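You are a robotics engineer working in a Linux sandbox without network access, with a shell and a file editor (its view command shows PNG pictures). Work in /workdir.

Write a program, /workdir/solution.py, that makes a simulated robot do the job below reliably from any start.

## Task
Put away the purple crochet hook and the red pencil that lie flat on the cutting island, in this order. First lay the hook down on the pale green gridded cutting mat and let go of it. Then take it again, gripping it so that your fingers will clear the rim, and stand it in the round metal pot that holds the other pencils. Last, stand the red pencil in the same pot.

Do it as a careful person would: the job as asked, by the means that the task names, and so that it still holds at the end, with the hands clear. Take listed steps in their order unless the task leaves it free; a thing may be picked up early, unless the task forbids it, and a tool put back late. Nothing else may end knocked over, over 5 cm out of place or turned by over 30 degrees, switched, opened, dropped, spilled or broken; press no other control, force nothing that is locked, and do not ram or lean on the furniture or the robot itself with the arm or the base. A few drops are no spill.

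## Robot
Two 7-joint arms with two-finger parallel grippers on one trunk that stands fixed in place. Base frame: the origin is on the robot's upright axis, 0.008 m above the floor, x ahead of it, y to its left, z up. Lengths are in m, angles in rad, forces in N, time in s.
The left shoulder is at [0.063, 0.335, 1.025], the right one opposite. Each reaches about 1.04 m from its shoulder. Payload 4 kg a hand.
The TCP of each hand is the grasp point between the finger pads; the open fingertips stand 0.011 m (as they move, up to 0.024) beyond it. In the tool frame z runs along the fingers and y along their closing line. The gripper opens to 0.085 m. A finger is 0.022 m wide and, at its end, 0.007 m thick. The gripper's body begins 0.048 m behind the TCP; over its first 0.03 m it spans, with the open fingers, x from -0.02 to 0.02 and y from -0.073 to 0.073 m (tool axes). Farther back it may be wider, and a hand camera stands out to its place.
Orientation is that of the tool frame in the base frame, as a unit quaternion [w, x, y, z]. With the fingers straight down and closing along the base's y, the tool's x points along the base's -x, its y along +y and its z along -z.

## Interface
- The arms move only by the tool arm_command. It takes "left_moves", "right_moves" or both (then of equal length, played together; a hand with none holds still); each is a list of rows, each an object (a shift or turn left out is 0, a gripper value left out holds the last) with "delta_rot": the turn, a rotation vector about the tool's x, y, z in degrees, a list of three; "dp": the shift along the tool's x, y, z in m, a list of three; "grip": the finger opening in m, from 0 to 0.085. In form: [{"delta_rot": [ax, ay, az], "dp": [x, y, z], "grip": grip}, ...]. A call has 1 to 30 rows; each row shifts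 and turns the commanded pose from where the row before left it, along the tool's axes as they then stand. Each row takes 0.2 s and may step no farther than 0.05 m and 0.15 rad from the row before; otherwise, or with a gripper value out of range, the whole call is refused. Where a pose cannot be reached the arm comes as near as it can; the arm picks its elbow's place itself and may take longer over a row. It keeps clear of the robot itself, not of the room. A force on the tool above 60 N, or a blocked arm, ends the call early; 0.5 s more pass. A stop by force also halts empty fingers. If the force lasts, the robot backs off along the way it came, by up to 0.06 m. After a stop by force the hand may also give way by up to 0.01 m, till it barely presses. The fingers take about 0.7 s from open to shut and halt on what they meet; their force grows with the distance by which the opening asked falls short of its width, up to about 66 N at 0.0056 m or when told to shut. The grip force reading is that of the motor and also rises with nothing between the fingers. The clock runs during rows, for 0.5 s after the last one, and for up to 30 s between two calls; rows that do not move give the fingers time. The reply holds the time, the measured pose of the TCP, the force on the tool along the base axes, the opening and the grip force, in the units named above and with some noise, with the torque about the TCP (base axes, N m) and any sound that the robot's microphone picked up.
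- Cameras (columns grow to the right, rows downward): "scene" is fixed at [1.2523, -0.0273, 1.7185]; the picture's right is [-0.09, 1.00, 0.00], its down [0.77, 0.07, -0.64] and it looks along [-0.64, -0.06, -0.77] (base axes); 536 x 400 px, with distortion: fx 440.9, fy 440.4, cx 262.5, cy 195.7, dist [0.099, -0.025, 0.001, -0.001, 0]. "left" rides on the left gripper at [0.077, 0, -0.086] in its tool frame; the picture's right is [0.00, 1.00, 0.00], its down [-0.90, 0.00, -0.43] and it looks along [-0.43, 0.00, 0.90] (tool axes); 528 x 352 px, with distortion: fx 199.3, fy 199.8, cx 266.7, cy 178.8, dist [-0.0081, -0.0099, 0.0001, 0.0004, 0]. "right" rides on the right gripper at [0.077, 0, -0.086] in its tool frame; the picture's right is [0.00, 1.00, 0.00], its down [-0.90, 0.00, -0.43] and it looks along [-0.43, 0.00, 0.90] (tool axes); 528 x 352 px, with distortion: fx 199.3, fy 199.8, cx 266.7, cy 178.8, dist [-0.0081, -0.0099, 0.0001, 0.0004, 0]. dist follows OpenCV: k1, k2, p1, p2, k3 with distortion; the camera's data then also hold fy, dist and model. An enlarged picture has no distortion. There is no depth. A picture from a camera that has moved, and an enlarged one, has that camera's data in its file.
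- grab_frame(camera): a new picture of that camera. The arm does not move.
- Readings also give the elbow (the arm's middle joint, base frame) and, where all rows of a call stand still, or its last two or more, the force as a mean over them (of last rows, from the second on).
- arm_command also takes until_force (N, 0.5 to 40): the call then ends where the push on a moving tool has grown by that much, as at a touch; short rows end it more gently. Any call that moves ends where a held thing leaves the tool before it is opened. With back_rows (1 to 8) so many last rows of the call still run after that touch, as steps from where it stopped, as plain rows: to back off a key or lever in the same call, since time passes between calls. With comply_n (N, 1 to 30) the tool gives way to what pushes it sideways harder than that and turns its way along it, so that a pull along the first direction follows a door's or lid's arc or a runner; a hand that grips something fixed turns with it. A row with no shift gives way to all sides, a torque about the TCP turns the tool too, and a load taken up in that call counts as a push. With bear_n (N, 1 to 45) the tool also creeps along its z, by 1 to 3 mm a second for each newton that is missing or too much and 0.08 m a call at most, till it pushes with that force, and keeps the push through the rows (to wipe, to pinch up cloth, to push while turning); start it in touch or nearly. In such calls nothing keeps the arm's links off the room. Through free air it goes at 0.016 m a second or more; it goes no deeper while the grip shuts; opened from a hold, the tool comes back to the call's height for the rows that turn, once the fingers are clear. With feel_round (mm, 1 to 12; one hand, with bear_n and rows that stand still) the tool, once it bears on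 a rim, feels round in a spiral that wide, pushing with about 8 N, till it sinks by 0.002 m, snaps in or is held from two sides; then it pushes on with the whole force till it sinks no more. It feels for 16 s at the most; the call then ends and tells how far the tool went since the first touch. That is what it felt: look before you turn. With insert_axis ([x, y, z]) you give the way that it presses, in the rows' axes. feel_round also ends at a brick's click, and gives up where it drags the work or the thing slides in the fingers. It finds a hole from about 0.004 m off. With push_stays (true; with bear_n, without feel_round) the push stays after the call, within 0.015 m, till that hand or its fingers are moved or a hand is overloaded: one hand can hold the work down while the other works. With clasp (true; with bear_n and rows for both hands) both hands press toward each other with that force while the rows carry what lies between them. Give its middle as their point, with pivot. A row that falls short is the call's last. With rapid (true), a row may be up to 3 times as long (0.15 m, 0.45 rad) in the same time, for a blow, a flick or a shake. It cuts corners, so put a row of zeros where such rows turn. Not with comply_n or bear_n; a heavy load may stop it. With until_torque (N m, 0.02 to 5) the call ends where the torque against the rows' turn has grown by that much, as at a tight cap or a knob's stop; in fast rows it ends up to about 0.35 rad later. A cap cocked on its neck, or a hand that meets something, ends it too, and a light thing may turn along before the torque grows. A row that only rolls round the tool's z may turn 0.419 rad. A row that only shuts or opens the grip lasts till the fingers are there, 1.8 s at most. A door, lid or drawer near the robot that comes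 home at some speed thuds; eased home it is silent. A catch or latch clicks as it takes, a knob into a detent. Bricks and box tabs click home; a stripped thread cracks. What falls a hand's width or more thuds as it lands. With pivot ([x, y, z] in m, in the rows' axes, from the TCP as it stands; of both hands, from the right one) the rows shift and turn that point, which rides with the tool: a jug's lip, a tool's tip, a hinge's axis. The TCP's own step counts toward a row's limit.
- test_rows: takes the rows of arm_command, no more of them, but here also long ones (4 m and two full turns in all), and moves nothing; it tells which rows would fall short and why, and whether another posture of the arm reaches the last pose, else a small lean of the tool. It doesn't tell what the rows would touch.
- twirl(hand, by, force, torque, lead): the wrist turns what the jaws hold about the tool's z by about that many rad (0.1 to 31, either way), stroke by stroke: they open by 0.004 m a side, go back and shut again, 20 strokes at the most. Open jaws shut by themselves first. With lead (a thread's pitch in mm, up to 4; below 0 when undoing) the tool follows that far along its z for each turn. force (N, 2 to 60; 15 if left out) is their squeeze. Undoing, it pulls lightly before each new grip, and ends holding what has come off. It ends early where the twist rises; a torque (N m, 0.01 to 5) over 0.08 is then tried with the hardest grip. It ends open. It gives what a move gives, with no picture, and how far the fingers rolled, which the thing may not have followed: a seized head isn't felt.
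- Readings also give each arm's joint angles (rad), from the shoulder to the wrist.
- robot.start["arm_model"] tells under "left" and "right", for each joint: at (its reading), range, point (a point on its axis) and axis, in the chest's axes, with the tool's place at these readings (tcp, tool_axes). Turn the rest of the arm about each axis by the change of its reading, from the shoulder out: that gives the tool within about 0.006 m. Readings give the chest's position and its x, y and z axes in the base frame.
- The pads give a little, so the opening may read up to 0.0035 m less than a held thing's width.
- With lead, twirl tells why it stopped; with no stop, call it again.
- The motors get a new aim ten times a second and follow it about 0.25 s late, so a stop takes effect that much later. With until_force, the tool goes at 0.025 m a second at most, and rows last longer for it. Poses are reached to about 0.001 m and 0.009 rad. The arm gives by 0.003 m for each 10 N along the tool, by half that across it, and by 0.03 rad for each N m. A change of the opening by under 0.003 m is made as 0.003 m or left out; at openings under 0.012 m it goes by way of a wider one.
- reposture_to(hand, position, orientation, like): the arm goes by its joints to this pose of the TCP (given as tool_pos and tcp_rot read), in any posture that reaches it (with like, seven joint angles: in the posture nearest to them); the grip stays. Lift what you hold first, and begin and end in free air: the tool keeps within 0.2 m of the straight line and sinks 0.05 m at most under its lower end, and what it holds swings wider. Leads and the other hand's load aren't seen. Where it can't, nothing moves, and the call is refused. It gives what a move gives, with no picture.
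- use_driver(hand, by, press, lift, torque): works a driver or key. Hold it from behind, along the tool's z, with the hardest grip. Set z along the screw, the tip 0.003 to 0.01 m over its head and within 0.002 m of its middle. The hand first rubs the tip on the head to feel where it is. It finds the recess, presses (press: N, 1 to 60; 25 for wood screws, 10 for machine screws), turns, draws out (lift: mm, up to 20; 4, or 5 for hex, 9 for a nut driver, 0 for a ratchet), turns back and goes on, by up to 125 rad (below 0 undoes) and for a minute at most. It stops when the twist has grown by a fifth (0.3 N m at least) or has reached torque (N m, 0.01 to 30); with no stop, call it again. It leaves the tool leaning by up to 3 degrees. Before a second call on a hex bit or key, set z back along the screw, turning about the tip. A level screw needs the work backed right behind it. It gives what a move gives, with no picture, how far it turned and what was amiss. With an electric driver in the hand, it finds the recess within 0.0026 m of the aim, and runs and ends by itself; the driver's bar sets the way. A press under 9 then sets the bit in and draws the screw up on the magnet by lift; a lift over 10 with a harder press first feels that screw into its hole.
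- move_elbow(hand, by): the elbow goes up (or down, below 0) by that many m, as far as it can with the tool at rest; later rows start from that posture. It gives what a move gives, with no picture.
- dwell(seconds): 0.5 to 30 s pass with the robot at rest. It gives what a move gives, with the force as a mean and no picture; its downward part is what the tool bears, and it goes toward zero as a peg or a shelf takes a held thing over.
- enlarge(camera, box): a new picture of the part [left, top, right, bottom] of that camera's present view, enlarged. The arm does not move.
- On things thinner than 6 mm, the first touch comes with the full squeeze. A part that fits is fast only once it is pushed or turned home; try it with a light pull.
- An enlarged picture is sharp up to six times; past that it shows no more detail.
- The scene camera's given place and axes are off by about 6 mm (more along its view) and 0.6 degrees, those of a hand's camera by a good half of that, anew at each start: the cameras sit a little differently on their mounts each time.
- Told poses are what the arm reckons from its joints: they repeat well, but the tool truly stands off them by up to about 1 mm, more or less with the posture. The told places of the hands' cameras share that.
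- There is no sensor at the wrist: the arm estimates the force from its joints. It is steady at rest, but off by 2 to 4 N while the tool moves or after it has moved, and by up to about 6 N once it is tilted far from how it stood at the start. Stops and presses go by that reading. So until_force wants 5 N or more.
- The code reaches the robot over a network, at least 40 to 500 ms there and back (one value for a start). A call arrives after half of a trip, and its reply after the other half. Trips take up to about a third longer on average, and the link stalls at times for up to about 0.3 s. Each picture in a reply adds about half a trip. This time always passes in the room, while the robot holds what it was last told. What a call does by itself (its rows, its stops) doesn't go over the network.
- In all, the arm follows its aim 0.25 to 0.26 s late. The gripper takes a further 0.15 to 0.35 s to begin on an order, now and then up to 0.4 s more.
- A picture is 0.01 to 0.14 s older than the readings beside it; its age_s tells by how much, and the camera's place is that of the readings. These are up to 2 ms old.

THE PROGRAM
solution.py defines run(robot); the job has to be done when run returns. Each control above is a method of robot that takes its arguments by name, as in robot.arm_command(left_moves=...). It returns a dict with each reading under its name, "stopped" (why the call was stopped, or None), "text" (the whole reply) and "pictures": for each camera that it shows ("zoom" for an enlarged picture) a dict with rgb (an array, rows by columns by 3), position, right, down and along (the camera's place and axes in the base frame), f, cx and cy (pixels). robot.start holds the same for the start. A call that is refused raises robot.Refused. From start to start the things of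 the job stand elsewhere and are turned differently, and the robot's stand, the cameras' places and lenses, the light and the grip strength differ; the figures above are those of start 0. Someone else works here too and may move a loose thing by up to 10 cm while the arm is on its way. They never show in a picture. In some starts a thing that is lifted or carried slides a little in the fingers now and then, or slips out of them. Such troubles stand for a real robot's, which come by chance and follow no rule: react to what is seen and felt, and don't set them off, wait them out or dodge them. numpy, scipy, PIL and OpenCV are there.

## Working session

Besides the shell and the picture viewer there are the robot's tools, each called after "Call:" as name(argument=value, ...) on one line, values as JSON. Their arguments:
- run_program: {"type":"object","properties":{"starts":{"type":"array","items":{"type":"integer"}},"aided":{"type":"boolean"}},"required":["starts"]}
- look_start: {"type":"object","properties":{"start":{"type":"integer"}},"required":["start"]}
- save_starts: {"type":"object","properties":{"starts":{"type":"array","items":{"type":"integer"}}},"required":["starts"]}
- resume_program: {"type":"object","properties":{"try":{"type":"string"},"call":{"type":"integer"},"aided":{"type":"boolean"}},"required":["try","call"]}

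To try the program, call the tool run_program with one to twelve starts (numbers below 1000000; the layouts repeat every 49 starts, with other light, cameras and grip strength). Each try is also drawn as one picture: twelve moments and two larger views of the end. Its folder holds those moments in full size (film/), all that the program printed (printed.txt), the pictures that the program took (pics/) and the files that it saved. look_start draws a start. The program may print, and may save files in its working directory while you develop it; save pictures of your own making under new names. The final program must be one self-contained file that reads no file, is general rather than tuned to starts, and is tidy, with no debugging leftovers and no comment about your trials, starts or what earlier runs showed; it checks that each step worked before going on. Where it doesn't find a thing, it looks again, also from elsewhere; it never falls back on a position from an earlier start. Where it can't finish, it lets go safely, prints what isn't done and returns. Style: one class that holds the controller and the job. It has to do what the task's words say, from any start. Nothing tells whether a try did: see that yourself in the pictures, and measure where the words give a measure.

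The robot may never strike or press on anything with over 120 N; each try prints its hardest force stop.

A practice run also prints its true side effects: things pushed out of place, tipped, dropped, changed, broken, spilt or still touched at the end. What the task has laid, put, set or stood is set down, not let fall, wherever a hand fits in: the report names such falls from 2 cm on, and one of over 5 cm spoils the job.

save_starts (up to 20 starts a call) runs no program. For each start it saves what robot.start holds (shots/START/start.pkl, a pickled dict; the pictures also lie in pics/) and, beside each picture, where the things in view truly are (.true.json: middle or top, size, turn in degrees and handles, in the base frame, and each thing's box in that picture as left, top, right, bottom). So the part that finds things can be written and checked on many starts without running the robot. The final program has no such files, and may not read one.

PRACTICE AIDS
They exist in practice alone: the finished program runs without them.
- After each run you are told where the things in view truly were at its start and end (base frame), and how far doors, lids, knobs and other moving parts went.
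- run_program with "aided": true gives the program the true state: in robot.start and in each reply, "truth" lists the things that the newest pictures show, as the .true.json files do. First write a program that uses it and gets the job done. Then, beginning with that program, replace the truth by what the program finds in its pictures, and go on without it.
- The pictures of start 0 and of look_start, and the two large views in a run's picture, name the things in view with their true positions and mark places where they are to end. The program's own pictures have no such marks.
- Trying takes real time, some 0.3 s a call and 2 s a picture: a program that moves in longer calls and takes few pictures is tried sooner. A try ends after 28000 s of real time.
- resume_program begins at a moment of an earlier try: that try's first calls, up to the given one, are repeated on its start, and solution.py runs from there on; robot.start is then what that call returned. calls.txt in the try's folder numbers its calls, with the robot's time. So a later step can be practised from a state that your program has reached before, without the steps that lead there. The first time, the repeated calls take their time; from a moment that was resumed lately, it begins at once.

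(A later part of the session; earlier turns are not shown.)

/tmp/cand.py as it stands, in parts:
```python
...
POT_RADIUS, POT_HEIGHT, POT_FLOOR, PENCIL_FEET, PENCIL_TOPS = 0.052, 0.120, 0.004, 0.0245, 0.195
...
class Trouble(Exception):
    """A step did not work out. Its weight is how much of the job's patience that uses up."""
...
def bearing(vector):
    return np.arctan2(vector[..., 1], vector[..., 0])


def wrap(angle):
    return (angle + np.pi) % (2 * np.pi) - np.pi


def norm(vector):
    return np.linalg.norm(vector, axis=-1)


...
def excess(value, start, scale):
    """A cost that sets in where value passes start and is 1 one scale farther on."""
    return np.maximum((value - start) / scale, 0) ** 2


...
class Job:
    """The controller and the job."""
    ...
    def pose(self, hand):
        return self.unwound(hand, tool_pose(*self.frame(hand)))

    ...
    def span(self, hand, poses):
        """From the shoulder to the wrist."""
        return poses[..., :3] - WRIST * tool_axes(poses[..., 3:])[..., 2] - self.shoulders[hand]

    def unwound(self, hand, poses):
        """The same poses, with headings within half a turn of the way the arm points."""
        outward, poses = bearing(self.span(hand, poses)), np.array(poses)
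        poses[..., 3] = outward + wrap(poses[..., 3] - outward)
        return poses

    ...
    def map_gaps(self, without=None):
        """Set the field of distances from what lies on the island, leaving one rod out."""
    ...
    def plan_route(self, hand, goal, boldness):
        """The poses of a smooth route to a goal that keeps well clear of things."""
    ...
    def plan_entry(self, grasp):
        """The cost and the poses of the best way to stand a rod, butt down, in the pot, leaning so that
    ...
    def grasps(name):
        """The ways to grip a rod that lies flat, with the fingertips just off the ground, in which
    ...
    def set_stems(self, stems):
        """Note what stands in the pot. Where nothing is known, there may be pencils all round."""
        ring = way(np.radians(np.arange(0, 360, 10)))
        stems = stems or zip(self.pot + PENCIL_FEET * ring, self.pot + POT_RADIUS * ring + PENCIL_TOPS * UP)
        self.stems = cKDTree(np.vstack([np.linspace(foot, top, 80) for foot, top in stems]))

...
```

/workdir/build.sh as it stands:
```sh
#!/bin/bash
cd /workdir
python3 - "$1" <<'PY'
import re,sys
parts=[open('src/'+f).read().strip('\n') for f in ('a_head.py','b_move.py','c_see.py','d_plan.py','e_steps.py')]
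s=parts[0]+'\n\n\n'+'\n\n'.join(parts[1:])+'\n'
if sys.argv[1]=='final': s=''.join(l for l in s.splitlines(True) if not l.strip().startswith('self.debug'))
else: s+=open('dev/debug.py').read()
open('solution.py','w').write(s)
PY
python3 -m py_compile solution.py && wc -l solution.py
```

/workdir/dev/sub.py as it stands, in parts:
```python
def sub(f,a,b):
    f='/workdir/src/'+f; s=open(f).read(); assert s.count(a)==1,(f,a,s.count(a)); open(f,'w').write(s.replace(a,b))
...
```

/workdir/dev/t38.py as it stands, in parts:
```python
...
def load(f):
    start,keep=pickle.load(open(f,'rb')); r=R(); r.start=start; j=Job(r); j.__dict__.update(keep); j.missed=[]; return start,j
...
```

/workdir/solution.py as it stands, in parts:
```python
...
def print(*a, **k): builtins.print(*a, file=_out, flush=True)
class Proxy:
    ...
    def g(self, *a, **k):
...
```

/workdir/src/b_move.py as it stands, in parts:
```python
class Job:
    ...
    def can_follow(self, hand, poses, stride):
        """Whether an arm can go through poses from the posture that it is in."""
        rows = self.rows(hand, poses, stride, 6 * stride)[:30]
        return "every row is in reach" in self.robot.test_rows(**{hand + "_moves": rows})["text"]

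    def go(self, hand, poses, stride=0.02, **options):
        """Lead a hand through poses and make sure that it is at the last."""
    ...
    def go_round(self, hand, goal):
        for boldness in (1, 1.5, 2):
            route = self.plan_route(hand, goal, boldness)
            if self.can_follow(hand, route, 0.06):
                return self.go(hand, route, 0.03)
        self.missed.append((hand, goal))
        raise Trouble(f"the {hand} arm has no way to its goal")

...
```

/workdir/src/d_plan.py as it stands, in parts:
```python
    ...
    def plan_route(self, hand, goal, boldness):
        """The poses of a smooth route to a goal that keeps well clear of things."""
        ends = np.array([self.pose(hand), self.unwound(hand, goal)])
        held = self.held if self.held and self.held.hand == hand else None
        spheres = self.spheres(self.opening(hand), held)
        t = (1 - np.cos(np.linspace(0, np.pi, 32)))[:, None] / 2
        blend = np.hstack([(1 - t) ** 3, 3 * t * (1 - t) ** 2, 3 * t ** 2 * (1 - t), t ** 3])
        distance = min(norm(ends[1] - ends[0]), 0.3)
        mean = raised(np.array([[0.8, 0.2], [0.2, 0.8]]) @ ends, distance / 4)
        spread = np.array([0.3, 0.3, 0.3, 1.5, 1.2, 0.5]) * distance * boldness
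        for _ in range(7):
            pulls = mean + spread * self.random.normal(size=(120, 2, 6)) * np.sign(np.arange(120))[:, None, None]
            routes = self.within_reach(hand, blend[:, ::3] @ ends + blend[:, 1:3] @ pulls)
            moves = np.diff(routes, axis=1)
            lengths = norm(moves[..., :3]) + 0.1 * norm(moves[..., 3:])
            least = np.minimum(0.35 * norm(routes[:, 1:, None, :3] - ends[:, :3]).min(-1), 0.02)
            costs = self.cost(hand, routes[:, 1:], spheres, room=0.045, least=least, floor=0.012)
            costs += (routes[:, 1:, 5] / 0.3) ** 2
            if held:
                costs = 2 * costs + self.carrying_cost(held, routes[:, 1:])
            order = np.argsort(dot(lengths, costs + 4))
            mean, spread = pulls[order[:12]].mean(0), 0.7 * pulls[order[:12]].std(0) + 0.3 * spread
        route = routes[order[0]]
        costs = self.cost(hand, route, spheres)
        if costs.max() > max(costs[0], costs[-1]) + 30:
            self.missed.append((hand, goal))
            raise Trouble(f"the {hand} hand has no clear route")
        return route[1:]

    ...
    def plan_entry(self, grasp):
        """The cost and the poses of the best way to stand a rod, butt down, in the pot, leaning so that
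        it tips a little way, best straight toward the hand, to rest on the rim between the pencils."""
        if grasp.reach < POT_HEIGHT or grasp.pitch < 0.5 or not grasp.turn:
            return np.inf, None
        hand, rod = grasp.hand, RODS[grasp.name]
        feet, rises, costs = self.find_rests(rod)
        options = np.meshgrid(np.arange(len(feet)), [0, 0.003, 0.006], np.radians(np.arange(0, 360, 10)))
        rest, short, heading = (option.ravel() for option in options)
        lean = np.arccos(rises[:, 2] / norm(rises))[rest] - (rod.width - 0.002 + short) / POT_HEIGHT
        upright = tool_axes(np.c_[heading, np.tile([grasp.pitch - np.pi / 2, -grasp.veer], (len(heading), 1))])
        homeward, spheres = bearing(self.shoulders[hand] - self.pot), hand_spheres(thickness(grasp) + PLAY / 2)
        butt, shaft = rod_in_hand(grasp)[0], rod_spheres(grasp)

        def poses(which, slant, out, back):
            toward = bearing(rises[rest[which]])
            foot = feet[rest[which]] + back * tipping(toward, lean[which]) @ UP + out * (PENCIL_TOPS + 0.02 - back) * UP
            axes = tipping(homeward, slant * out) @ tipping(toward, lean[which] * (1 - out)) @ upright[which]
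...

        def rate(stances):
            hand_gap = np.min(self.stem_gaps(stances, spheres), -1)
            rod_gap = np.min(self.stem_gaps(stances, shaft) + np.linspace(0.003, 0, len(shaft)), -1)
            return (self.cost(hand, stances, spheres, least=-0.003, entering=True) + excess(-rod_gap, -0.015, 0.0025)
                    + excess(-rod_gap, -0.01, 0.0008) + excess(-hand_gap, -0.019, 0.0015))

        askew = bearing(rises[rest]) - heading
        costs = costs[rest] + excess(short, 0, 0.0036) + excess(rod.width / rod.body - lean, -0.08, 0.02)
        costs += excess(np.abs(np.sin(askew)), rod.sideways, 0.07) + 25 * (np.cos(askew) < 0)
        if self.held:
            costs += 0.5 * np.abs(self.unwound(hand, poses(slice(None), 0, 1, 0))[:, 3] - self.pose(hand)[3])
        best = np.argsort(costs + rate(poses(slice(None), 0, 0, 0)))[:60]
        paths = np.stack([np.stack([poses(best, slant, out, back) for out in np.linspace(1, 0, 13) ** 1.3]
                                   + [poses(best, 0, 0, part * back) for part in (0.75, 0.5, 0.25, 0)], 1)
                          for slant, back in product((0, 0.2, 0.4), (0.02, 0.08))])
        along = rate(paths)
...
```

Call:
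run_program(starts=[169,316,414,463,79,80,81,82,83,84,85,86], aided=true)

```text
start 169: the program ran to its end; ended at 567 s after 302 calls; force stops 0; side effects: none; picture: runs/060_start169/film.png
truly, at the start (base frame, m): crochet hook middle [0.865, -0.082, 0.93], turned -116.0 degrees; cutting mat top [0.896, 0.218, 0.927], turned 132.0 degrees; pencil middle [0.787, -0.217, 0.928], turned -46.0 degrees; pattern portfolio middle [0.562, 0.074, 0.968], turned -46.0 degrees; pencil middle [0.669, -0.202, 1.008], turned -48.0 degrees; pattern portfolio middle [0.567, 0.067, 0.96], turned -34.0 degrees; pencil middle [0.671, -0.234, 1.012], turned -48.0 degrees; pattern portfolio middle [0.565, 0.066, 0.949], turned -44.0 degrees; pencil middle [0.696, -0.177, 1.02], turned -48.0 degrees; pattern portfolio middle [0.57, 0.078, 0.939], turned -33.0 degrees; pattern portfolio middle [0.575, 0.062, 0.93], turned -41.0 degrees; pencil pot middle [0.705, -0.215, 0.984], turned -48.0 degrees; pencil middle [0.721, -0.248, 1.015], turned -48.0 degrees; pencil middle [0.728, -0.183, 1.016], turned -48.0 degrees; pencil middle [0.737, -0.233, 1.011], turned -49.0 degrees; thread catcher middle [0.697, -0.385, 0.795], turned -48.0 degrees
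truly, at the end (base frame, m): crochet hook middle [0.695, -0.245, 1.0], turned -17.0 degrees; cutting mat top [0.896, 0.218, 0.927], turned 132.0 degrees; pencil pot top [0.705, -0.215, 0.928], turned -48.0 degrees; pencil middle [0.682, -0.188, 1.007], turned -49.0 degrees
truly, parts that move: near island drawer slides from 0 (shut) to 312 (open) mm: 0 at the start, 0 to 0 on the way, 0 at the end

start 316: the program ran to its end; ended at 480 s after 230 calls; force stops 0; side effects: none; picture: runs/060_start316/film.png
truly, at the start (base frame, m): crochet hook middle [0.865, -0.082, 0.93], turned -116.0 degrees; cutting mat top [0.896, 0.218, 0.927], turned 132.0 degrees; pencil middle [0.787, -0.216, 0.928], turned -47.0 degrees; pattern portfolio middle [0.562, 0.074, 0.968], turned -46.0 degrees; pattern portfolio middle [0.567, 0.067, 0.96], turned -34.0 degrees; pattern portfolio middle [0.565, 0.066, 0.949], turned -44.0 degrees; pattern portfolio middle [0.57, 0.078, 0.939], turned -33.0 degrees; pattern portfolio middle [0.575, 0.062, 0.93], turned -41.0 degrees; thimble middle [0.747, 0.292, 0.938], turned 132.0 degrees; pencil middle [0.696, -0.176, 1.02], turned -48.0 degrees; pencil middle [0.669, -0.202, 1.008], turned -48.0 degrees; pencil middle [0.671, -0.234, 1.012], turned -48.0 degrees; pencil middle [0.728, -0.183, 1.016], turned -48.0 degrees
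truly, at the end (base frame, m): crochet hook middle [0.696, -0.246, 1.0], turned -8.0 degrees; cutting mat top [0.896, 0.218, 0.927], turned 132.0 degrees; pencil pot top [0.705, -0.215, 0.928], turned -48.0 degrees; pencil middle [0.738, -0.214, 1.007], turned -158.0 degrees

start 414: the program ran to its end; ended at 414 s after 194 calls; force stops 0; side effects: none; picture: runs/060_start414/film.png
truly, at the start (base frame, m): crochet hook middle [0.865, -0.082, 0.93], turned -116.0 degrees; cutting mat top [0.896, 0.218, 0.927], turned 132.0 degrees; pencil middle [0.787, -0.217, 0.928], turned -47.0 degrees; pencil middle [0.671, -0.234, 1.012], turned -48.0 degrees; pencil middle [0.669, -0.202, 1.008], turned -48.0 degrees; pencil middle [0.696, -0.177, 1.02], turned -48.0 degrees; pencil middle [0.721, -0.248, 1.015], turned -48.0 degrees; pencil pot middle [0.705, -0.215, 0.984], turned -48.0 degrees; pattern portfolio middle [0.562, 0.074, 0.968], turned -46.0 degrees; pencil middle [0.737, -0.233, 1.011], turned -49.0 degrees; pencil middle [0.728, -0.183, 1.016], turned -48.0 degrees; pattern portfolio middle [0.567, 0.067, 0.96], turned -34.0 degrees; pattern portfolio middle [0.565, 0.066, 0.949], turned -44.0 degrees; pattern portfolio middle [0.57, 0.078, 0.939], turned -33.0 degrees; pattern portfolio middle [0.575, 0.062, 0.93], turned -41.0 degrees; thread catcher middle [0.697, -0.385, 0.795], turned -48.0 degrees
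truly, at the end (base frame, m): crochet hook middle [0.691, -0.245, 1.001], turned -18.0 degrees; cutting mat top [0.896, 0.218, 0.927], turned 132.0 degrees; pencil pot top [0.705, -0.215, 0.928], turned -48.0 degrees; pencil middle [0.734, -0.202, 1.006], turned 165.0 degrees

start 463: the program ran to its end; ended at 497 s after 246 calls; force stops 0; side effects: none; picture: runs/060_start463/film.png
truly, at the start (base frame, m): crochet hook middle [0.865, -0.082, 0.93], turned -116.0 degrees; cutting mat top [0.896, 0.218, 0.927], turned 132.0 degrees; pencil middle [0.787, -0.217, 0.928], turned -46.0 degrees; pattern portfolio middle [0.562, 0.074, 0.968], turned -46.0 degrees; pattern portfolio middle [0.567, 0.067, 0.96], turned -34.0 degrees; pattern portfolio middle [0.565, 0.066, 0.949], turned -44.0 degrees; pattern portfolio middle [0.57, 0.078, 0.939], turned -33.0 degrees; pattern portfolio middle [0.575, 0.062, 0.93], turned -41.0 degrees; pencil middle [0.669, -0.202, 1.008], turned -48.0 degrees; pencil middle [0.671, -0.234, 1.012], turned -48.0 degrees; pencil middle [0.696, -0.177, 1.02], turned -48.0 degrees; pencil middle [0.721, -0.248, 1.015], turned -48.0 degrees; pencil middle [0.728, -0.183, 1.016], turned -48.0 degrees; pencil pot middle [0.705, -0.215, 0.984], turned -48.0 degrees
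truly, at the end (base frame, m): crochet hook middle [0.694, -0.244, 1.0], turned -8.0 degrees; cutting mat top [0.896, 0.218, 0.927], turned 132.0 degrees; pencil pot top [0.705, -0.215, 0.928], turned -48.0 degrees; pencil middle [0.731, -0.203, 1.005], turned -97.0 degrees

start 79: the program ran to its end; ended at 327 s after 170 calls; force stops 0; side effects: none; picture: runs/060_start79/film.png
truly, at the start (base frame, m): crochet hook middle [0.625, -0.031, 0.939], turned 168.0 degrees; cutting mat top [0.866, 0.087, 0.936], turned -83.0 degrees; pencil middle [0.503, -0.082, 0.938], turned -81.0 degrees; pencil middle [0.431, -0.069, 1.024], turned -84.0 degrees; pencil middle [0.398, -0.028, 1.021], turned -83.0 degrees; pencil middle [0.452, -0.065, 1.02], turned -84.0 degrees; pencil middle [0.415, -0.001, 1.018], turned -84.0 degrees; pencil middle [0.451, 0.004, 1.029], turned -83.0 degrees; pencil middle [0.474, -0.019, 1.025], turned -83.0 degrees; pencil pot middle [0.436, -0.032, 0.994], turned -83.0 degrees; pattern portfolio middle [0.487, 0.286, 0.978], turned -81.0 degrees; pattern portfolio middle [0.487, 0.277, 0.97], turned -69.0 degrees; pattern portfolio middle [0.485, 0.278, 0.959], turned -80.0 degrees; thread catcher middle [0.331, -0.166, 0.805], turned -83.0 degrees; pattern portfolio middle [0.491, 0.269, 0.94], turned -77.0 degrees; pattern portfolio middle [0.496, 0.285, 0.949], turned -69.0 degrees
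truly, at the end (base frame, m): crochet hook middle [0.421, -0.04, 1.004], turned -48.0 degrees; cutting mat top [0.865, 0.087, 0.936], turned -83.0 degrees; pencil pot top [0.436, -0.032, 0.938], turned -83.0 degrees; pencil middle [0.472, -0.04, 1.017], turned -154.0 degrees; pattern portfolio middle [0.487, 0.286, 0.978], turned -81.0 degrees; pattern portfolio middle [0.487, 0.277, 0.97], turned -69.0 degrees; pattern portfolio middle [0.485, 0.278, 0.959], turned -80.0 degrees; pattern portfolio middle [0.496, 0.285, 0.949], turned -69.0 degrees; pattern portfolio middle [0.491, 0.269, 0.94], turned -77.0 degrees; pencil middle [0.431, -0.069, 1.024], turned -83.0 degrees; thread catcher middle [0.331, -0.166, 0.805], turned -83.0 degrees
truly, parts that move: near island drawer slides from 0 (shut) to 312 (open) mm: 0 at the start, 0 to 0 on the way, 0 at the end

start 80: the program ran to its end; ended at 425 s after 216 calls; force stops 0; side effects: none; picture: runs/060_start80/film.png
truly, at the start (base frame, m): crochet hook middle [0.635, -0.042, 0.934], turned -23.0 degrees; cutting mat top [0.874, 0.07, 0.931], turned -91.0 degrees; pencil middle [0.491, -0.046, 0.932], turned -91.0 degrees; pencil middle [0.412, 0.051, 1.024], turned 0.0 degrees; pencil middle [0.438, 0.07, 1.02], turned 0.0 degrees; pencil middle [0.414, 0.014, 1.012], turned 0.0 degrees; pencil middle [0.481, 0.044, 1.015], turned 0.0 degrees; pencil middle [0.438, -0.006, 1.016], turned 0.0 degrees; pencil middle [0.482, 0.022, 1.018], turned 0.0 degrees; pin box middle [0.549, -0.152, 0.941], turned -91.0 degrees; pencil pot middle [0.447, 0.032, 0.988], turned 0.0 degrees; thread catcher middle [0.31, -0.108, 0.799], turned -91.0 degrees; pattern portfolio middle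 [0.526, 0.319, 0.972], turned -89.0 degrees; pattern portfolio middle [0.525, 0.31, 0.964], turned -77.0 degrees; pattern portfolio middle [0.523, 0.311, 0.953], turned -87.0 degrees; pattern portfolio middle [0.527, 0.301, 0.934], turned -84.0 degrees
truly, at the end (base frame, m): crochet hook middle [0.461, 0.058, 1.003], turned 136.0 degrees; cutting mat top [0.874, 0.07, 0.931], turned -91.0 degrees; pencil pot top [0.447, 0.032, 0.932], turned 0.0 degrees; pencil middle [0.457, 0.0, 1.011], turned -167.0 degrees; pattern portfolio middle [0.526, 0.319, 0.972], turned -89.0 degrees; pattern portfolio middle [0.525, 0.31, 0.964], turned -77.0 degrees; pattern portfolio middle [0.523, 0.311, 0.953], turned -87.0 degrees; pattern portfolio middle [0.534, 0.317, 0.943], turned -76.0 degrees; pattern portfolio middle [0.527, 0.301, 0.934], turned -84.0 degrees; pencil middle [0.438, 0.07, 1.02], turned 0.0 degrees
truly, parts that move: near island drawer slides from 0 (shut) to 312 (open) mm: 0 at the start, 0 to 0 on the way, 0 at the end

start 81: the program ran to its end; ended at 368 s after 197 calls; force stops 0; side effects: none; picture: runs/060_start81/film.png
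truly, at the start (base frame, m): crochet hook middle [0.655, -0.027, 0.935], turned 105.0 degrees; cutting mat top [0.924, -0.039, 0.932], turned -97.0 degrees; pencil middle [0.532, -0.118, 0.933], turned -96.0 degrees; pencil middle [0.465, -0.089, 1.019], turned -97.0 degrees; pencil middle [0.486, -0.091, 1.016], turned -98.0 degrees; pencil middle [0.443, -0.042, 1.017], turned -97.0 degrees; pencil middle [0.465, -0.02, 1.013], turned -97.0 degrees; pencil middle [0.518, -0.051, 1.021], turned -97.0 degrees; pencil pot middle [0.479, -0.055, 0.989], turned -97.0 degrees; thread catcher middle [0.345, -0.161, 0.8], turned -97.0 degrees; pencil middle [0.502, -0.023, 1.025], turned -97.0 degrees; pin box middle [0.579, -0.228, 0.942], turned -97.0 degrees; pattern portfolio middle [0.602, 0.243, 0.973], turned -94.0 degrees; pattern portfolio middle [0.601, 0.234, 0.965], turned -82.0 degrees; pattern portfolio middle [0.598, 0.236, 0.954], turned -93.0 degrees; pattern portfolio middle [0.602, 0.225, 0.935], turned -90.0 degrees
truly, at the end (base frame, m): crochet hook middle [0.452, -0.068, 1.005], turned -59.0 degrees; cutting mat top [0.924, -0.039, 0.932], turned -97.0 degrees; pencil pot top [0.479, -0.055, 0.933], turned -97.0 degrees; pencil middle [0.511, -0.071, 1.012], turned 172.0 degrees; pencil middle [0.465, -0.089, 1.019], turned -97.0 degrees; pattern portfolio middle [0.602, 0.243, 0.973], turned -94.0 degrees; pencil middle [0.486, -0.091, 1.016], turned -98.0 degrees; pattern portfolio middle [0.601, 0.234, 0.965], turned -82.0 degrees; thread catcher middle [0.345, -0.161, 0.8], turned -97.0 degrees
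truly, parts that move: near island drawer slides from 0 (shut) to 312 (open) mm: 0 at the start, 0 to 0 on the way, 0 at the end

start 82: the program ran to its end; ended at 321 s after 162 calls; force stops 0; side effects: none; picture: runs/060_start82/film.png
truly, at the start (base frame, m): crochet hook middle [0.696, -0.031, 0.931], turned -172.0 degrees; cutting mat top [0.896, 0.07, 0.928], turned -86.0 degrees; pencil middle [0.527, -0.085, 0.929], turned -84.0 degrees; pattern portfolio middle [0.525, 0.283, 0.969], turned -83.0 degrees; pattern portfolio middle [0.526, 0.274, 0.961], turned -71.0 degrees; pencil middle [0.456, -0.07, 1.016], turned -86.0 degrees; pattern portfolio middle [0.523, 0.275, 0.95], turned -82.0 degrees; pencil middle [0.477, -0.067, 1.012], turned -86.0 degrees; pattern portfolio middle [0.529, 0.265, 0.931], turned -79.0 degrees; pattern portfolio middle [0.534, 0.281, 0.94], turned -71.0 degrees; pencil middle [0.425, -0.028, 1.013], turned -86.0 degrees; pencil middle [0.479, 0.003, 1.021], turned -86.0 degrees; pencil middle [0.443, -0.002, 1.009], turned -86.0 degrees; pencil middle [0.501, -0.022, 1.017], turned -86.0 degrees; pencil pot middle [0.463, -0.033, 0.985], turned -86.0 degrees; thread catcher middle [0.353, -0.164, 0.796], turned -86.0 degrees
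truly, at the end (base frame, m): crochet hook middle [0.437, -0.05, 1.001], turned -50.0 degrees; cutting mat top [0.896, 0.07, 0.928], turned -86.0 degrees; pencil pot top [0.463, -0.033, 0.929], turned -86.0 degrees; pencil middle [0.494, -0.046, 1.008], turned -62.0 degrees; pattern portfolio middle [0.525, 0.283, 0.969], turned -83.0 degrees; pattern portfolio middle [0.526, 0.274, 0.961], turned -71.0 degrees; pattern portfolio middle [0.523, 0.275, 0.95], turned -82.0 degrees; pattern portfolio middle [0.534, 0.281, 0.94], turned -71.0 degrees; pattern portfolio middle [0.529, 0.265, 0.931], turned -79.0 degrees
truly, parts that move: near island drawer slides from 0 (shut) to 312 (open) mm: 0 at the start, 0 to 0 on the way, 0 at the end

start 83: the program ran to its end; ended at 275 s after 143 calls; force stops 0; side effects: none; picture: runs/060_start83/film.png
truly, at the start (base frame, m): crochet hook middle [0.659, -0.08, 0.939], turned 4.0 degrees; cutting mat top [0.899, -0.009, 0.936], turned -97.0 degrees; pencil middle [0.507, -0.091, 0.937], turned -95.0 degrees; pencil middle [0.44, -0.062, 1.024], turned -97.0 degrees; pencil middle [0.462, -0.064, 1.02], turned -97.0 degrees; pencil middle [0.477, 0.004, 1.029], turned -96.0 degrees; pencil middle [0.44, 0.007, 1.017], turned -97.0 degrees; pencil middle [0.418, -0.015, 1.021], turned -97.0 degrees; pencil middle [0.493, -0.024, 1.025], turned -97.0 degrees; pencil pot middle [0.454, -0.028, 0.994], turned -97.0 degrees; pin box middle [0.555, -0.201, 0.946], turned -97.0 degrees; pattern portfolio middle [0.575, 0.27, 0.978], turned -94.0 degrees; pattern portfolio middle [0.574, 0.262, 0.97], turned -82.0 degrees; pattern portfolio middle [0.572, 0.263, 0.959], turned -93.0 degrees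; thread catcher middle [0.321, -0.135, 0.805], turned -97.0 degrees; pattern portfolio middle [0.576, 0.252, 0.94], turned -90.0 degrees
truly, at the end (base frame, m): crochet hook middle [0.425, -0.042, 1.009], turned -59.0 degrees; cutting mat top [0.9, -0.009, 0.936], turned -97.0 degrees; pencil pot top [0.454, -0.028, 0.938], turned -97.0 degrees; pencil middle [0.484, -0.046, 1.017], turned 168.0 degrees; pattern portfolio middle [0.575, 0.27, 0.978], turned -94.0 degrees; pattern portfolio middle [0.574, 0.262, 0.97], turned -82.0 degrees; pattern portfolio middle [0.572, 0.263, 0.959], turned -93.0 degrees; pattern portfolio middle [0.584, 0.267, 0.949], turned -82.0 degrees; pattern portfolio middle [0.576, 0.252, 0.94], turned -90.0 degrees; pin box middle [0.555, -0.201, 0.946], turned -97.0 degrees; pencil middle [0.44, -0.062, 1.024], turned -97.0 degrees

start 84: the program ran to its end; ended at 344 s after 173 calls; force stops 0; side effects: none; picture: runs/060_start84/film.png
truly, at the start (base frame, m): crochet hook middle [0.691, -0.032, 0.927], turned -57.0 degrees; cutting mat top [0.762, -0.269, 0.924], turned 179.0 degrees; pencil pot top [0.702, 0.172, 0.925], turned 179.0 degrees; pencil middle [0.644, 0.113, 0.925], turned -180.0 degrees; thread tangle middle [0.53, -0.124, 0.929], turned -119.0 degrees; marking chalk middle [0.624, -0.208, 0.928], turned -161.0 degrees; thimble middle [0.606, -0.326, 0.935], turned 179.0 degrees; pin box middle [0.539, 0.056, 0.951], turned -1.0 degrees; thread tangle middle [0.53, -0.384, 0.929], turned -117.0 degrees; pencil middle [0.667, 0.161, 1.008], turned 178.0 degrees; pencil middle [0.666, 0.183, 1.012], turned 178.0 degrees; pencil middle [0.71, 0.133, 1.013], turned 179.0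 degrees; thread catcher middle [0.583, 0.294, 0.792], turned 179.0 degrees; cutting mat middle [0.762, -0.269, 0.923], turned 179.0 degrees; pencil middle [0.711, 0.21, 1.009], turned 179.0 degrees; pencil pot middle [0.702, 0.172, 0.981], turned 179.0 degrees
truly, at the end (base frame, m): crochet hook middle [0.685, 0.199, 0.997], turned -141.0 degrees; cutting mat top [0.762, -0.269, 0.924], turned 179.0 degrees; pencil pot top [0.702, 0.172, 0.925], turned 179.0 degrees; pencil middle [0.692, 0.139, 1.004], turned 121.0 degrees; thread tangle middle [0.53, -0.384, 0.929], turned -117.0 degrees; thimble middle [0.606, -0.326, 0.935], turned 179.0 degrees
truly, parts that move: near island drawer slides from 0 (shut) to 312 (open) mm: 0 at the start, 0 to 0 on the way, 0 at the end

start 85: the program ran to its end; ended at 373 s after 187 calls; force stops 0; side effects: none; picture: runs/060_start85/film.png
truly, at the start (base frame, m): crochet hook middle [0.694, 0.066, 0.929], turned 83.0 degrees; cutting mat top [0.797, -0.179, 0.927], turned -174.0 degrees; pencil pot top [0.68, 0.251, 0.928], turned -174.0 degrees; pencil middle [0.63, 0.185, 0.928], turned -172.0 degrees; pin box middle [0.534, 0.115, 0.936], turned -174.0 degrees; pencil middle [0.644, 0.257, 1.014], turned -174.0 degrees; pencil middle [0.647, 0.236, 1.011], turned -175.0 degrees; thread tangle middle [0.548, -0.065, 0.931], turned -112.0 degrees; thread catcher middle [0.547, 0.357, 0.795], turned -174.0 degrees; pencil middle [0.685, 0.29, 1.012], turned -174.0 degrees; pencil middle [0.693, 0.214, 1.016], turned -174.0 degrees; pencil pot middle [0.68, 0.251, 0.984], turned -174.0 degrees; pencil middle [0.711, 0.272, 1.008], turned -174.0 degrees; pencil middle [0.717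, 0.236, 1.02], turned -174.0 degrees; marking chalk middle [0.652, -0.136, 0.931], turned -154.0 degrees; thread tangle middle [0.581, -0.323, 0.931], turned -110.0 degrees
truly, at the end (base frame, m): crochet hook middle [0.665, 0.225, 0.999], turned -31.0 degrees; cutting mat top [0.797, -0.179, 0.927], turned -174.0 degrees; pencil pot top [0.68, 0.251, 0.928], turned -174.0 degrees; pencil middle [0.664, 0.28, 1.007], turned 59.0 degrees; thread tangle middle [0.581, -0.323, 0.931], turned -110.0 degrees; pencil middle [0.644, 0.257, 1.014], turned -174.0 degrees
truly, parts that move: near island drawer slides from 0 (shut) to 312 (open) mm: 0 at the start, 0 to 0 on the way, 0 at the end

start 86: the program ran to its end; ended at 315 s after 151 calls; force stops 0; side effects: none; picture: runs/060_start86/film.png
truly, at the start (base frame, m): crochet hook middle [0.695, 0.048, 0.936], turned 178.0 degrees; cutting mat top [0.815, -0.19, 0.933], turned -173.0 degrees; pencil middle [0.645, 0.172, 0.935], turned -173.0 degrees; thread tangle middle [0.565, -0.08, 0.938], turned -111.0 degrees; pin box middle [0.548, 0.1, 0.943], turned -173.0 degrees; thread catcher middle [0.557, 0.342, 0.802], turned -173.0 degrees; thread tangle middle [0.601, -0.337, 0.938], turned -109.0 degrees; marking chalk middle [0.67, -0.15, 0.938], turned -153.0 degrees; thimble middle [0.669, -0.269, 0.944], turned -173.0 degrees; pencil middle [0.683, 0.216, 1.021], turned -174.0 degrees; pencil middle [0.687, 0.195, 1.017], turned -175.0 degrees; pencil middle [0.724, 0.249, 1.018], turned -174.0 degrees; pencil pot middle [0.72, 0.21, 0.991], turned -174.0 degrees; pencil middle [0.733, 0.173, 1.022], turned -174.0 degrees; pencil middle [0.751, 0.231, 1.014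], turned -174.0 degrees; pencil middle [0.756, 0.195, 1.026], turned -174.0 degrees
truly, at the end (base frame, m): crochet hook middle [0.703, 0.184, 1.007], turned -29.0 degrees; cutting mat top [0.815, -0.19, 0.933], turned -173.0 degrees; pencil pot top [0.72, 0.21, 0.935], turned -174.0 degrees; pencil middle [0.702, 0.24, 1.014], turned 50.0 degrees; thread tangle middle [0.601, -0.337, 0.938], turned -109.0 degrees
truly, parts that move: near island drawer slides from 0 (shut) to 312 (open) mm: 0 at the start, 0 to 0 on the way, 0 at the end
```

```bash
cd /workdir && ALL=1 python3 dev/rel.py runs/057_* runs/060_* | cut -c1-170; grep -h -e '!!' -e MOVED runs/060_*/dbg.txt | cut -c1-150
```

```text
057_start112  hook   fall  16 side  -2 drop  2 rel  175 stop 0 n3 F 2.6 op 10| open   1  -1 | out   0   0 | span 98
057_start112  pencil fall   5 side   3 drop  5 rel  -41 stop 0 n1 F 3.0 op  9| open   1  -0 | out   0   0 | span 99
057_start149  hook   fall  13 side  -5 drop  2 rel   22 stop 0 n1 F 0.9 op 16| open  -1  -6 | out   0   0 | span 98
057_start149  pencil fall   3 side   1 drop  0 rel  -26 stop 0 n1 F 2.9 op 16| open   0  -3 | out   0   0 | span 99
057_start152  hook   fall  13 side  -2 drop -0 rel    8 stop 0 n1 F 0.8 op 16| open  -1  -1 | out   0   0 | span 98
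057_start152  pencil fall   4 side  -2 drop -0 rel   26 stop 0 n1 F 2.3 op 16| open   0   4 | out   0   0 | span 99
057_start169  hook   fall  11 side  -4 drop  5 rel   17 stop 0 n1 F 2.5 op 16| open  -1  -5 | out   0   0 | span 99
057_start169  pencil fall  12 side  -3 drop  0 rel  168 stop 0 n1 F 1.7 op 10| open  -1   7 | out   0   0 | span 98
057_start217  hook   fall  14 side   0 drop  3 rel   -1 stop 0 n1 F 4.2 op 14| open  -2   3 | out   0   0 | span 98
057_start217  pencil fall   6 side  -4 drop  1 rel   35 stop 0 n1 F 0.7 op 16| open   0   3 | out   0   2 | span 98
057_start218  hook   fall  14 side  -3 drop  0 rel   10 stop 0 n1 F-0.7 op 16| open  -0  -2 | out   0   0 | span 99
057_start218  pencil fall  12 side  -2 drop  1 rel  171 stop 0 n3 F-1.6 op  9| open   1   1 | out   0   0 | span 99
057_start225  hook   fall   8 side  -3 drop  0 rel   20 stop 0 n1 F 3.1 op 16| open  -2  -3 | out   0   0 | span 99
057_start225  pencil fall   6 side   2 drop  0 rel  -18 stop 0 n1 F 4.0 op 16| open  -2   5 | out   0   0 | span 98
057_start267  hook   fall  11 side  -3 drop  1 rel   11 stop 0 n1 F 1.1 op 16| open  -1  -3 | out   0   0 | span 99
057_start267  pencil fall   7 side   0 drop  3 rel   -2 stop 0 n1 F 2.3 op  8| open   0  -0 | out   0   0 | span 99
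057_start316  hook   fall  13 side  -3 drop  3 rel    9 stop 0 n1 F 0.8 op 16| open  -1  -3 | out   0   0 | span 99
057_start35   hook   fall  10 side  -1 drop  4 rel    5 stop 0 n1 F 2.3 op 16| open   0  -2 | out   0   0 | span 99
057_start35   pencil fall   6 side   3 drop  1 rel  -26 stop 0 n1 F 2.1 op 16| open   0  -3 | out   1  -1 | span 99
057_start365  hook   fall  13 side  -6 drop  1 rel   26 stop 0 n1 F-0.8 op 16| open  -2  -5 | out   0   0 | span 99
057_start365  pencil fall   5 side   1 drop  3 rel   -6 stop 0 n1 F-1.0 op  8| open   0   1 | out   0   0 | span 99
057_start63   hook   fall  15 side  -1 drop  2 rel  177 stop 1 n2 F-0.2 op  9| open -30  -3 | out   0   0 | span 84
057_start63   pencil fall   7 side   5 drop  6 rel  -44 stop 0 n1 F-1.0 op 10| open   0  -2 | out   0   0 | span 99
060_start169  hook   fall  12 side  -2 drop  6 rel    9 stop 0 n1 F 1.1 op 16| open  -1  -4 | out   0   0 | span 99
060_start316  hook   fall  12 side  -3 drop  2 rel   13 stop 0 n1 F 1.6 op 16| open  -2  -2 | out   0   0 | span 99
060_start316  pencil fall  10 side  -4 drop  1 rel  159 stop 0 n3 F-0.5 op  8| open  -1  -5 | out   0   0 | span 99
060_start414  hook   fall  13 side  -5 drop  2 rel   18 stop 0 n1 F-0.6 op 16| open  -1  -5 | out   0   0 | span 99
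060_start414  pencil fall  14 side  -2 drop  2 rel  172 stop 0 n3 F 1.2 op  9| open  -1  10 | out   0   0 | span 98
060_start463  hook   fall  14 side  -2 drop  5 rel    7 stop 0 n1 F 0.4 op 16| open   0  -3 | out   0   0 | span 97
060_start463  pencil fall  14 side  -3 drop  0 rel  170 stop 0 n1 F 2.8 op  9| open  -1   9 | out   0   0 | span 96
060_start79   hook   fall  15 side   1 drop  6 rel   -2 stop 0 n1 F-0.4 op 14| open -15  -1 | out   0   0 | span 91
060_start79   pencil fall   4 side  -3 drop  2 rel   44 stop 0 n1 F 0.6 op 15| open   1   3 | out   1   1 | span 99
060_start80   hook   fall  13 side   4 drop  4 rel  -13 stop 0 n1 F 0.0 op 16| open  -1   5 | out   0   0 | span 98
060_start80   pencil fall   7 side   0 drop  1 rel   -3 stop 0 n1 F 2.3 op 16| open   1  -4 | out  -1   1 | span 98
060_start81   hook   fall  15 side  -2 drop  0 rel    6 stop 0 n1 F-0.1 op 16| open  -1  -1 | out   0   0 | span 98
060_start81   pencil fall   4 side  -3 drop  0 rel   38 stop 0 n1 F 2.6 op 17| open   2   0 | out   0   0 | span 99
060_start82   hook   fall  13 side  -2 drop  5 rel    6 stop 0 n1 F-1.0 op 16| open  -0  -2 | out   0   0 | span 98
060_start82   pencil fall   7 side  -4 drop  2 rel   34 stop 0 n1 F 0.8 op 16| open   1  -1 | out   0   0 | span 99
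060_start83   hook   fall  13 side  -2 drop  2 rel    8 stop 0 n1 F 0.6 op 16| open   1  -2 | out   0   0 | span 98
060_start83   pencil fall   6 side  -4 drop  0 rel   37 stop 0 n1 F-1.2 op 17| open   2   1 | out   0   0 | span 99
060_start84   hook   fall  11 side   0 drop  2 rel   -1 stop 0 n1 F 0.0 op 16| open  -0   1 | out   0   0 | span 99
060_start84   pencil fall   4 side  -2 drop  0 rel   34 stop 0 n1 F 2.0 op 16| open  -0   2 | out   0   0 | span 99
060_start85   hook   fall  11 side  -1 drop  3 rel    4 stop 0 n1 F 0.4 op 16| open  -0   1 | out   0   0 | span 98
060_start85   pencil fall   4 side   2 drop  0 rel  -22 stop 0 n1 F 4.4 op 16| open  -1   0 | out   0   0 | span 98
060_start86   hook   fall  12 side  -2 drop  0 rel    7 stop 0 n1 F-0.2 op 16| open  -1  -1 | out   0   0 | span 98
060_start86   pencil fall   4 side   2 drop  0 rel  -20 stop 0 n1 F 1.9 op 16| open   0   1 | out   0   0 | span 99
fall
    2.0..  5.0 n   9  slip at opening  0 (big 0)  at withdrawal  0 (big 0)
    5.0..  8.0 n   8  slip at opening  0 (big 0)  at withdrawal  0 (big 0)
    8.0.. 12.0 n  11  slip at opening  0 (big 0)  at withdrawal  0 (big 0)
   12.0.. 18.0 n  18  slip at opening  2 (big 2)  at withdrawal  0 (big 0)
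drop
   -9.0..  0.5 n  15  slip at opening  0 (big 0)  at withdrawal  0 (big 0)
    0.5..  1.5 n   7  slip at opening  0 (big 0)  at withdrawal  0 (big 0)
    1.5..  2.5 n  10  slip at opening  1 (big 1)  at withdrawal  0 (big 0)
    2.5..  3.5 n   5  slip at opening  0 (big 0)  at withdrawal  0 (big 0)
    3.5..  9.0 n   9  slip at opening  1 (big 1)  at withdrawal  0 (big 0)
side
    0.0..  1.0 n   8  slip at opening  2 (big 2)  at withdrawal  0 (big 0)
    1.0..  2.0 n   8  slip at opening  0 (big 0)  at withdrawal  0 (big 0)
    2.0..  3.0 n  16  slip at opening  0 (big 0)  at withdrawal  0 (big 0)
    3.0..  4.0 n   7  slip at opening  0 (big 0)  at withdrawal  0 (big 0)
    4.0..  6.0 n   6  slip at opening  0 (big 0)  at withdrawal  0 (big 0)
    6.0.. 99.0 n   1  slip at opening  0 (big 0)  at withdrawal  0 (big 0)
[80 161] MOVED crochet hook [0.787, 0.288, 0.933] 166.0 -> [0.782, 0.29, 0.933] 161.0 0 /pick
[138 282] MOVED red [0.787, -0.217, 0.928] -46.0 -> [0.795, -0.223, 0.929] -37.0 90 /pick
[192 395] !! /stand: stopped in row 18 (right hand): the held thing left the tool; the commanded pose is now the measured one (np.float64(-3.180554681
[271 510] MOVED red [0.987, -0.152, 0.928] -94.0 -> [0.986, -0.162, 0.929] -105.0 90 /pick
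[39 87] MOVED crochet hook [0.865, -0.082, 0.93] -116.0 -> [0.901, -0.119, 0.93] -117.0 0 /pick/travel
[40 88] MOVED crochet hook [0.901, -0.119, 0.93] -117.0 -> [0.918, -0.136, 0.93] -117.0 0 /pick/travel
[41 88] !! /pick/confirm: the hook is not where it was expected None
[159 323] MOVED red [0.787, -0.216, 0.928] -47.0 -> [0.795, -0.224, 0.929] -36.0 90 /pick
[121 254] MOVED red [0.787, -0.217, 0.928] -47.0 -> [0.795, -0.223, 0.929] -37.0 90 /pick
[122 251] MOVED red [0.787, -0.217, 0.928] -46.0 -> [0.796, -0.225, 0.929] -37.0 90 /pick
[144 298] !! /pick: stopped in row 4 (left hand): the held thing left the tool; the commanded pose is now the measured one (np.float64(0.6827586206896
[174 352] !! /lay/travel: stopped in row 6 (left hand): the held thing left the tool; the commanded pose is now the measured one (np.float64(0.6655172
[122 242] !! /stand/travel: the right hand has no clear route (np.float64(0.9827586206896551), np.float32(0.34159648))
[122 242] !! /stand/travel: the right hand has no clear route (np.float64(0.9827586206896551), np.float32(0.34159648))
[122 242] !! /stand/travel: the right hand has no clear route (np.float64(0.9827586206896551), np.float32(0.34159648))
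[122 242] !! /stand/travel: the right hand has no clear route (np.float64(0.9827586206896551), np.float32(0.34159648))
[146 286] !! /stand: the pencil has turned in the fingers (np.float64(0.22918311805229769), np.float64(0.49936148903586647))
[69 145] !! /pick: stopped in row 4 (left hand): the held thing left the tool; the commanded pose is now the measured one (np.float64(0.99444444444444
[92 182] MOVED crochet hook [0.736, -0.025, 0.937] 0.0 -> [0.727, -0.025, 0.937] -7.0 1 /pick
[100 195] !! /stand: the hook has turned in the fingers (np.float64(3.66692988883724), np.float64(0.4999483744303385))
[158 314] !! /stand/travel: stopped in row 1 (right hand): the held thing left the tool; the commanded pose is now the measured one (np.float64(0.9862
[60 117] !! /pick: stopped in row 4 (left hand): the held thing left the tool; the commanded pose is now the measured one (np.float64(0.99444444444444
[86 162] !! /pick: stopped in row 4 (left hand): the held thing left the tool; the commanded pose is now the measured one (np.float64(0.99444444444444
[107 219] !! /lay/travel: stopped in row 17 (right hand): the held thing left the tool; the commanded pose is now the measured one (np.float64(0.99655
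[40 84] MOVED crochet hook [0.691, -0.032, 0.927] -57.0 -> [0.712, 0.04, 0.927] -57.0 0 /pick/travel
[42 86] !! /pick/confirm: the hook is not where it was expected None
[36 75] MOVED crochet hook [0.694, 0.066, 0.929] 83.0 -> [0.736, 0.025, 0.929] 82.0 0 /pick/travel
[37 75] MOVED crochet hook [0.736, 0.025, 0.929] 82.0 -> [0.739, 0.022, 0.929] 83.0 0 /pick/confirm
[37 75] !! /pick/confirm: the hook is not where it was expected None
[107 218] MOVED fabric bolt [0.674, 0.094, 0.641] -83.0 -> [0.699, -0.246, 0.585] -82.0 0 /lay
```

```bash
cd /workdir && grep -l "no clear route" runs/0[3-6]*/dbg.txt runs/0[4-6]*/printed.txt; f=$(grep -l "no clear route" runs/060*/dbg.txt); grep -v -e feel_top -e find_pot $f | cut -c1-150 | tail -32; grep -B3 -A2 "fabric bolt" runs/060*/dbg.txt | cut -c1-200
```

```text
runs/055_start217/dbg.txt
runs/060_start79/dbg.txt
runs/046_start30/printed.txt
[122 242] plan_entry pencil cost 20.5
[122 242] !! /stand/travel: the right hand has no clear route (np.float64(0.9827586206896551), np.float32(0.34159648))
the right hand has no clear route
[122 242] plan_entry pencil cost 22.1
[122 242] !! /stand/travel: the right hand has no clear route (np.float64(0.9827586206896551), np.float32(0.34159648))
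the right hand has no clear route
[122 242] plan_entry pencil cost 26.2
[122 242] !! /stand/travel: the right hand has no clear route (np.float64(0.9827586206896551), np.float32(0.34159648))
the right hand has no clear route
[122 242] plan_entry pencil cost 35.2
[125 248] check_hold pencil w0.0088 centre err al 4.5 ac 0.7 y -0.1
[127 253] touch True [ 0.746 -0.016  0.959  1.691  1.052  0.178] F[0.9, 2.4, 1.3] over 0.3
[131 256] confirm pencil [ 0.7294  0.1398  0.9406 -1.4392  0.    ] [0.98 0.29] err al -5.6 ac -0.4 z -0.4 an 0.5
[131 256] choose_grasp pencil right reach 0.141 turn 180 pitch 50 roll 0 skew -5 [ 4.1 19.4]
[134 265] confirm pencil [ 0.7299  0.1394  0.9406 -1.4417  0.    ] [0.98 0.42] err al -5.1 ac -0.1 z -0.4 an 0.4
[136 269] touch True [ 0.749 -0.012  0.961  1.606  0.873  0.001] F[1.4, 1.3, 0.2] over -0.7
[139 274] plan_entry pencil cost 20.4
[146 286] measure_hold pencil True [0.23 0.5 ] true swing -0.8
[146 286] check_hold pencil w0.0092 centre err al 5.6 ac 0.8 y -3.8
[146 286] !! /stand: the pencil has turned in the fingers (np.float64(0.22918311805229769), np.float64(0.49936148903586647))
the pencil has turned in the fingers
[146 286] plan_entry pencil cost 22.1
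[151 288] measure_hold pencil True [-0.   0.5] true swing -0.5
[151 288] check_hold pencil w0.0092 centre err al 5.7 ac 0.7 y 0.6
[155 302] touch False [ 0.49  -0.064  1.082 -1.026 -0.852  0.189] F[-0.3, 1.3, 0.6] dz -2.1
[168 323] find_standing hook 1.00
[168 323] find_standing pencil 0.91
[168 323] find_pencils 7
[168 323] find_shafts 6
   FINAL hook [-15.  -8.  10.] span 0.133 119
   FINAL pencil [36. -8. 23.] span 0.159 13
END 327.1 170 standing {'hook', 'pencil'} cpu 65.386730411
runs/060_start86/dbg.txt-[100 208] feel_top [-1.1 -0.6 -1.1]
runs/060_start86/dbg.txt-[103 212] plan_entry pencil cost inf
runs/060_start86/dbg.txt-[106 217] check_hold pencil w0.0089 centre err al -0.1 ac -0.6 y 0.6
runs/060_start86/dbg.txt:[107 218] MOVED fabric bolt [0.674, 0.094, 0.641] -83.0 -> [0.699, -0.246, 0.585] -82.0 0 /lay
runs/060_start86/dbg.txt-[108 222] touch True [ 0.633 -0.192  0.958  1.69   0.869 -0.001] F[-2.0, 0.8, -0.4] over 0.1
runs/060_start86/dbg.txt-[112 225] confirm pencil [ 0.6407 -0.2555  0.9369  1.6786  0.    ] [0.89 0.15] err al 1.0 ac -0.2 z -1.1 an 0.2
```

```bash
cd /workdir && grep -v -e feel_top -e find_pot runs/060_start79/dbg.txt | cut -c1-150 | grep -B9 -m1 "no clear" ; ./build.sh final && cp solution.py cand.py && cat > dev/t39.py <<'EOF'
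import pickle,numpy as np,sys,types,importlib,re,os
sys.path.insert(0,'/workdir')
import cand as S
np.set_printoptions(precision=3,suppress=True,linewidth=200)
start,log,keep=pickle.load(open('runs/060_start79/log.pkl','rb'))
j=S.Job(types.SimpleNamespace(start=start))
for a in ('top','relief','mat','bare','free','astray','pot','room','stems','pencils'): setattr(j,a,keep[a])
j.reading=log[121][2]; j.map_gaps()
j.set_stems([(a,b) for a,b in j.pencils if abs(S.wrap(S.bearing(b-j.pot)+0.22))>0.25])
for l in open('runs/060_start79/dbg.txt'):
    m=re.search(r'choose_grasp (\w+) (\w+) reach (\S+) turn (\S+) pitch (\S+)',l)
    if m: g=m.groups()
    if 'no clear' in l: break
G=[x for x in j.grasps(g[0]) if x.hand==g[1] and abs(x.reach-float(g[2]))<1e-4 and abs(np.degrees(x.turn)-float(g[3]))<1 and abs(np.degrees(x.pitch)-float(g[4]))<1][0]
j.held=G; c,path=j.plan_entry(G); print(c,j.pose('right'),j.unwound('right',path[0]))
old=j.cost
def cost(*a,**k):
    r=old(*a,**k)
    if r.ndim==1 and len(r)==32:
        sp=j.span('right',a[1]); i=np.argmax(r); print(r.round()[::2],'\n   at',a[1][i],'len',S.norm(sp[i]),'xy',S.norm(sp[i,:2]))
    return r
j.cost=cost
for b in (1,1,1,1.5,1.5,2,2):
    try: j.plan_route('right',path[0],b); print(b,'ok')
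    except S.Trouble: print(b,'no'); j.missed=[]
EOF
python3 dev/t39.py
```

```text
[97 194] touch True [ 0.542 -0.076  0.96   0.252 -0.208  0.002] F[1.8, 2.2, 3.5] over -1.3
[101 198] plan_entry pencil cost inf
[104 204] check_hold pencil w0.0084 centre err al 2.1 ac -0.1 y -2.1
[106 208] touch True [ 0.722  0.201  0.964  1.631 -0.208  0.004] F[-0.9, 0.6, 1.6] over 0.6
[110 212] confirm pencil [ 0.7221  0.2415  0.9408 -1.5415  0.    ] [0.99 0.11] err al -0.5 ac 1.4 z -0.2 an 0.7
[110 212] choose_grasp pencil right reach 0.141 turn 180 pitch 60 roll -4 skew 0 [ 4.1 14.7]
[117 232] confirm pencil [ 0.7207  0.2464  0.9408 -1.547   0.    ] [0.98 0.34] err al -5.5 ac -0.3 z -0.2 an 0.4
[119 237] touch True [ 0.726  0.089  0.959  1.594  1.047 -0.068] F[0.0, 1.3, 0.9] over 0.0
[122 242] plan_entry pencil cost 15.9
[122 242] !! /stand/travel: the right hand has no clear route (np.float64(0.9827586206896551), np.float32(0.34159648))
1381 solution.py
15.617661188931462 [ 0.725  0.09   0.993  1.592  1.043 -0.074] [ 0.419 -0.089  1.297 -0.87  -0.511 -0.4  ]
[ 2. 34.  0.  0.  0.  0.  0.  0.  0.  0.  1.  1.  1.  1.  1.  1.] 
   at [ 0.722  0.088  0.999  1.553  1.032 -0.075] len 0.6992416086435655 xy 0.686581046886653
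1 no
[2. 2. 2. 2. 1. 0. 0. 0. 0. 0. 0. 0. 0. 0. 0. 1.] 
   at [ 0.723  0.069  1.015  1.615  0.999 -0.079] len 0.7192870174068615 xy 0.7018995618037112
1 ok
[2. 2. 3. 3. 2. 0. 0. 0. 0. 0. 0. 0. 0. 0. 1. 1.] 
   at [ 0.732  0.05   1.02   1.624  0.954 -0.038] len 0.7253363510379108 xy 0.7042627782656419
1 ok
[2. 2. 3. 3. 1. 0. 0. 0. 0. 0. 0. 0. 0. 0. 0. 1.] 
   at [ 0.731  0.078  1.028  1.637  1.085 -0.054] len 0.7255696644401938 xy 0.7105544307192286
1.5 ok
[2. 1. 2. 2. 1. 0. 0. 0. 0. 0. 0. 0. 0. 0. 0. 1.] 
   at [ 0.72   0.056  1.036  1.625  0.992 -0.051] len 0.717674122594577 xy 0.6946732115301818
1.5 ok
[2. 1. 2. 1. 0. 0. 0. 0. 0. 0. 0. 2. 1. 1. 1. 1.] 
   at [ 0.729  0.076  1.014  1.603  1.053 -0.068] len 0.7160154868924872 xy 0.7017608432156257
2 ok
[2. 1. 2. 2. 1. 0. 0. 0. 0. 0. 0. 0. 0. 0. 1. 1.] 
   at [ 0.728  0.054  1.021  1.624  1.012 -0.045] len 0.7182814604409826 xy 0.7002775379440735
2 ok
```

```bash
cd /workdir && rm cand.py && python3 - <<'EOF'
import sys; sys.path.insert(0,'dev')
from sub import *
sub('b_move.py','''            if self.can_follow(hand, route, 0.06):
                return self.go(hand, route, 0.03)
        self.missed.append((hand, goal))
        raise Trouble(f"the {hand} arm has no way to its goal")''','''            if route is not None and self.can_follow(hand, route, 0.06):
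                return self.go(hand, route, 0.03)
        self.missed.append((hand, goal))
        raise Trouble(f"the {hand} arm has no clear way to its goal")''')
sub('d_plan.py','''        if costs.max() > max(costs[0], costs[-1]) + 30:
            self.missed.append((hand, goal))
            raise Trouble(f"the {hand} hand has no clear route")
        return route[1:]''','''        return route[1:] if costs.max() <= max(costs[0], costs[-1]) + 30 else None''')
sub('d_plan.py','that keeps well clear of things."""','that keeps well clear of things; or None."""')
sub('d_plan.py','(rod.width - 0.002 + short) / POT_HEIGHT','(0.75 * rod.width + short) / POT_HEIGHT')
sub('d_plan.py','excess(short, 0, 0.0036)','excess(short, 0, 0.002)')
EOF
./build.sh; python3 dev/potmove.py runs/057_* runs/060_* | tail -20
```

```text
1485 solution.py
runs/057_start217 
runs/057_start218 
runs/057_start225 114 /stand pen [-2.  3.  0.]
runs/057_start267 
runs/057_start316 
runs/057_start35 
runs/057_start365 
runs/057_start63 
runs/060_start169 
runs/060_start316 
runs/060_start414 
runs/060_start463 
runs/060_start79 
runs/060_start80 
runs/060_start81 
runs/060_start82 
runs/060_start83 
runs/060_start84 
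runs/060_start85 
runs/060_start86 75 /stand pen [-2. -1.  1.]
```

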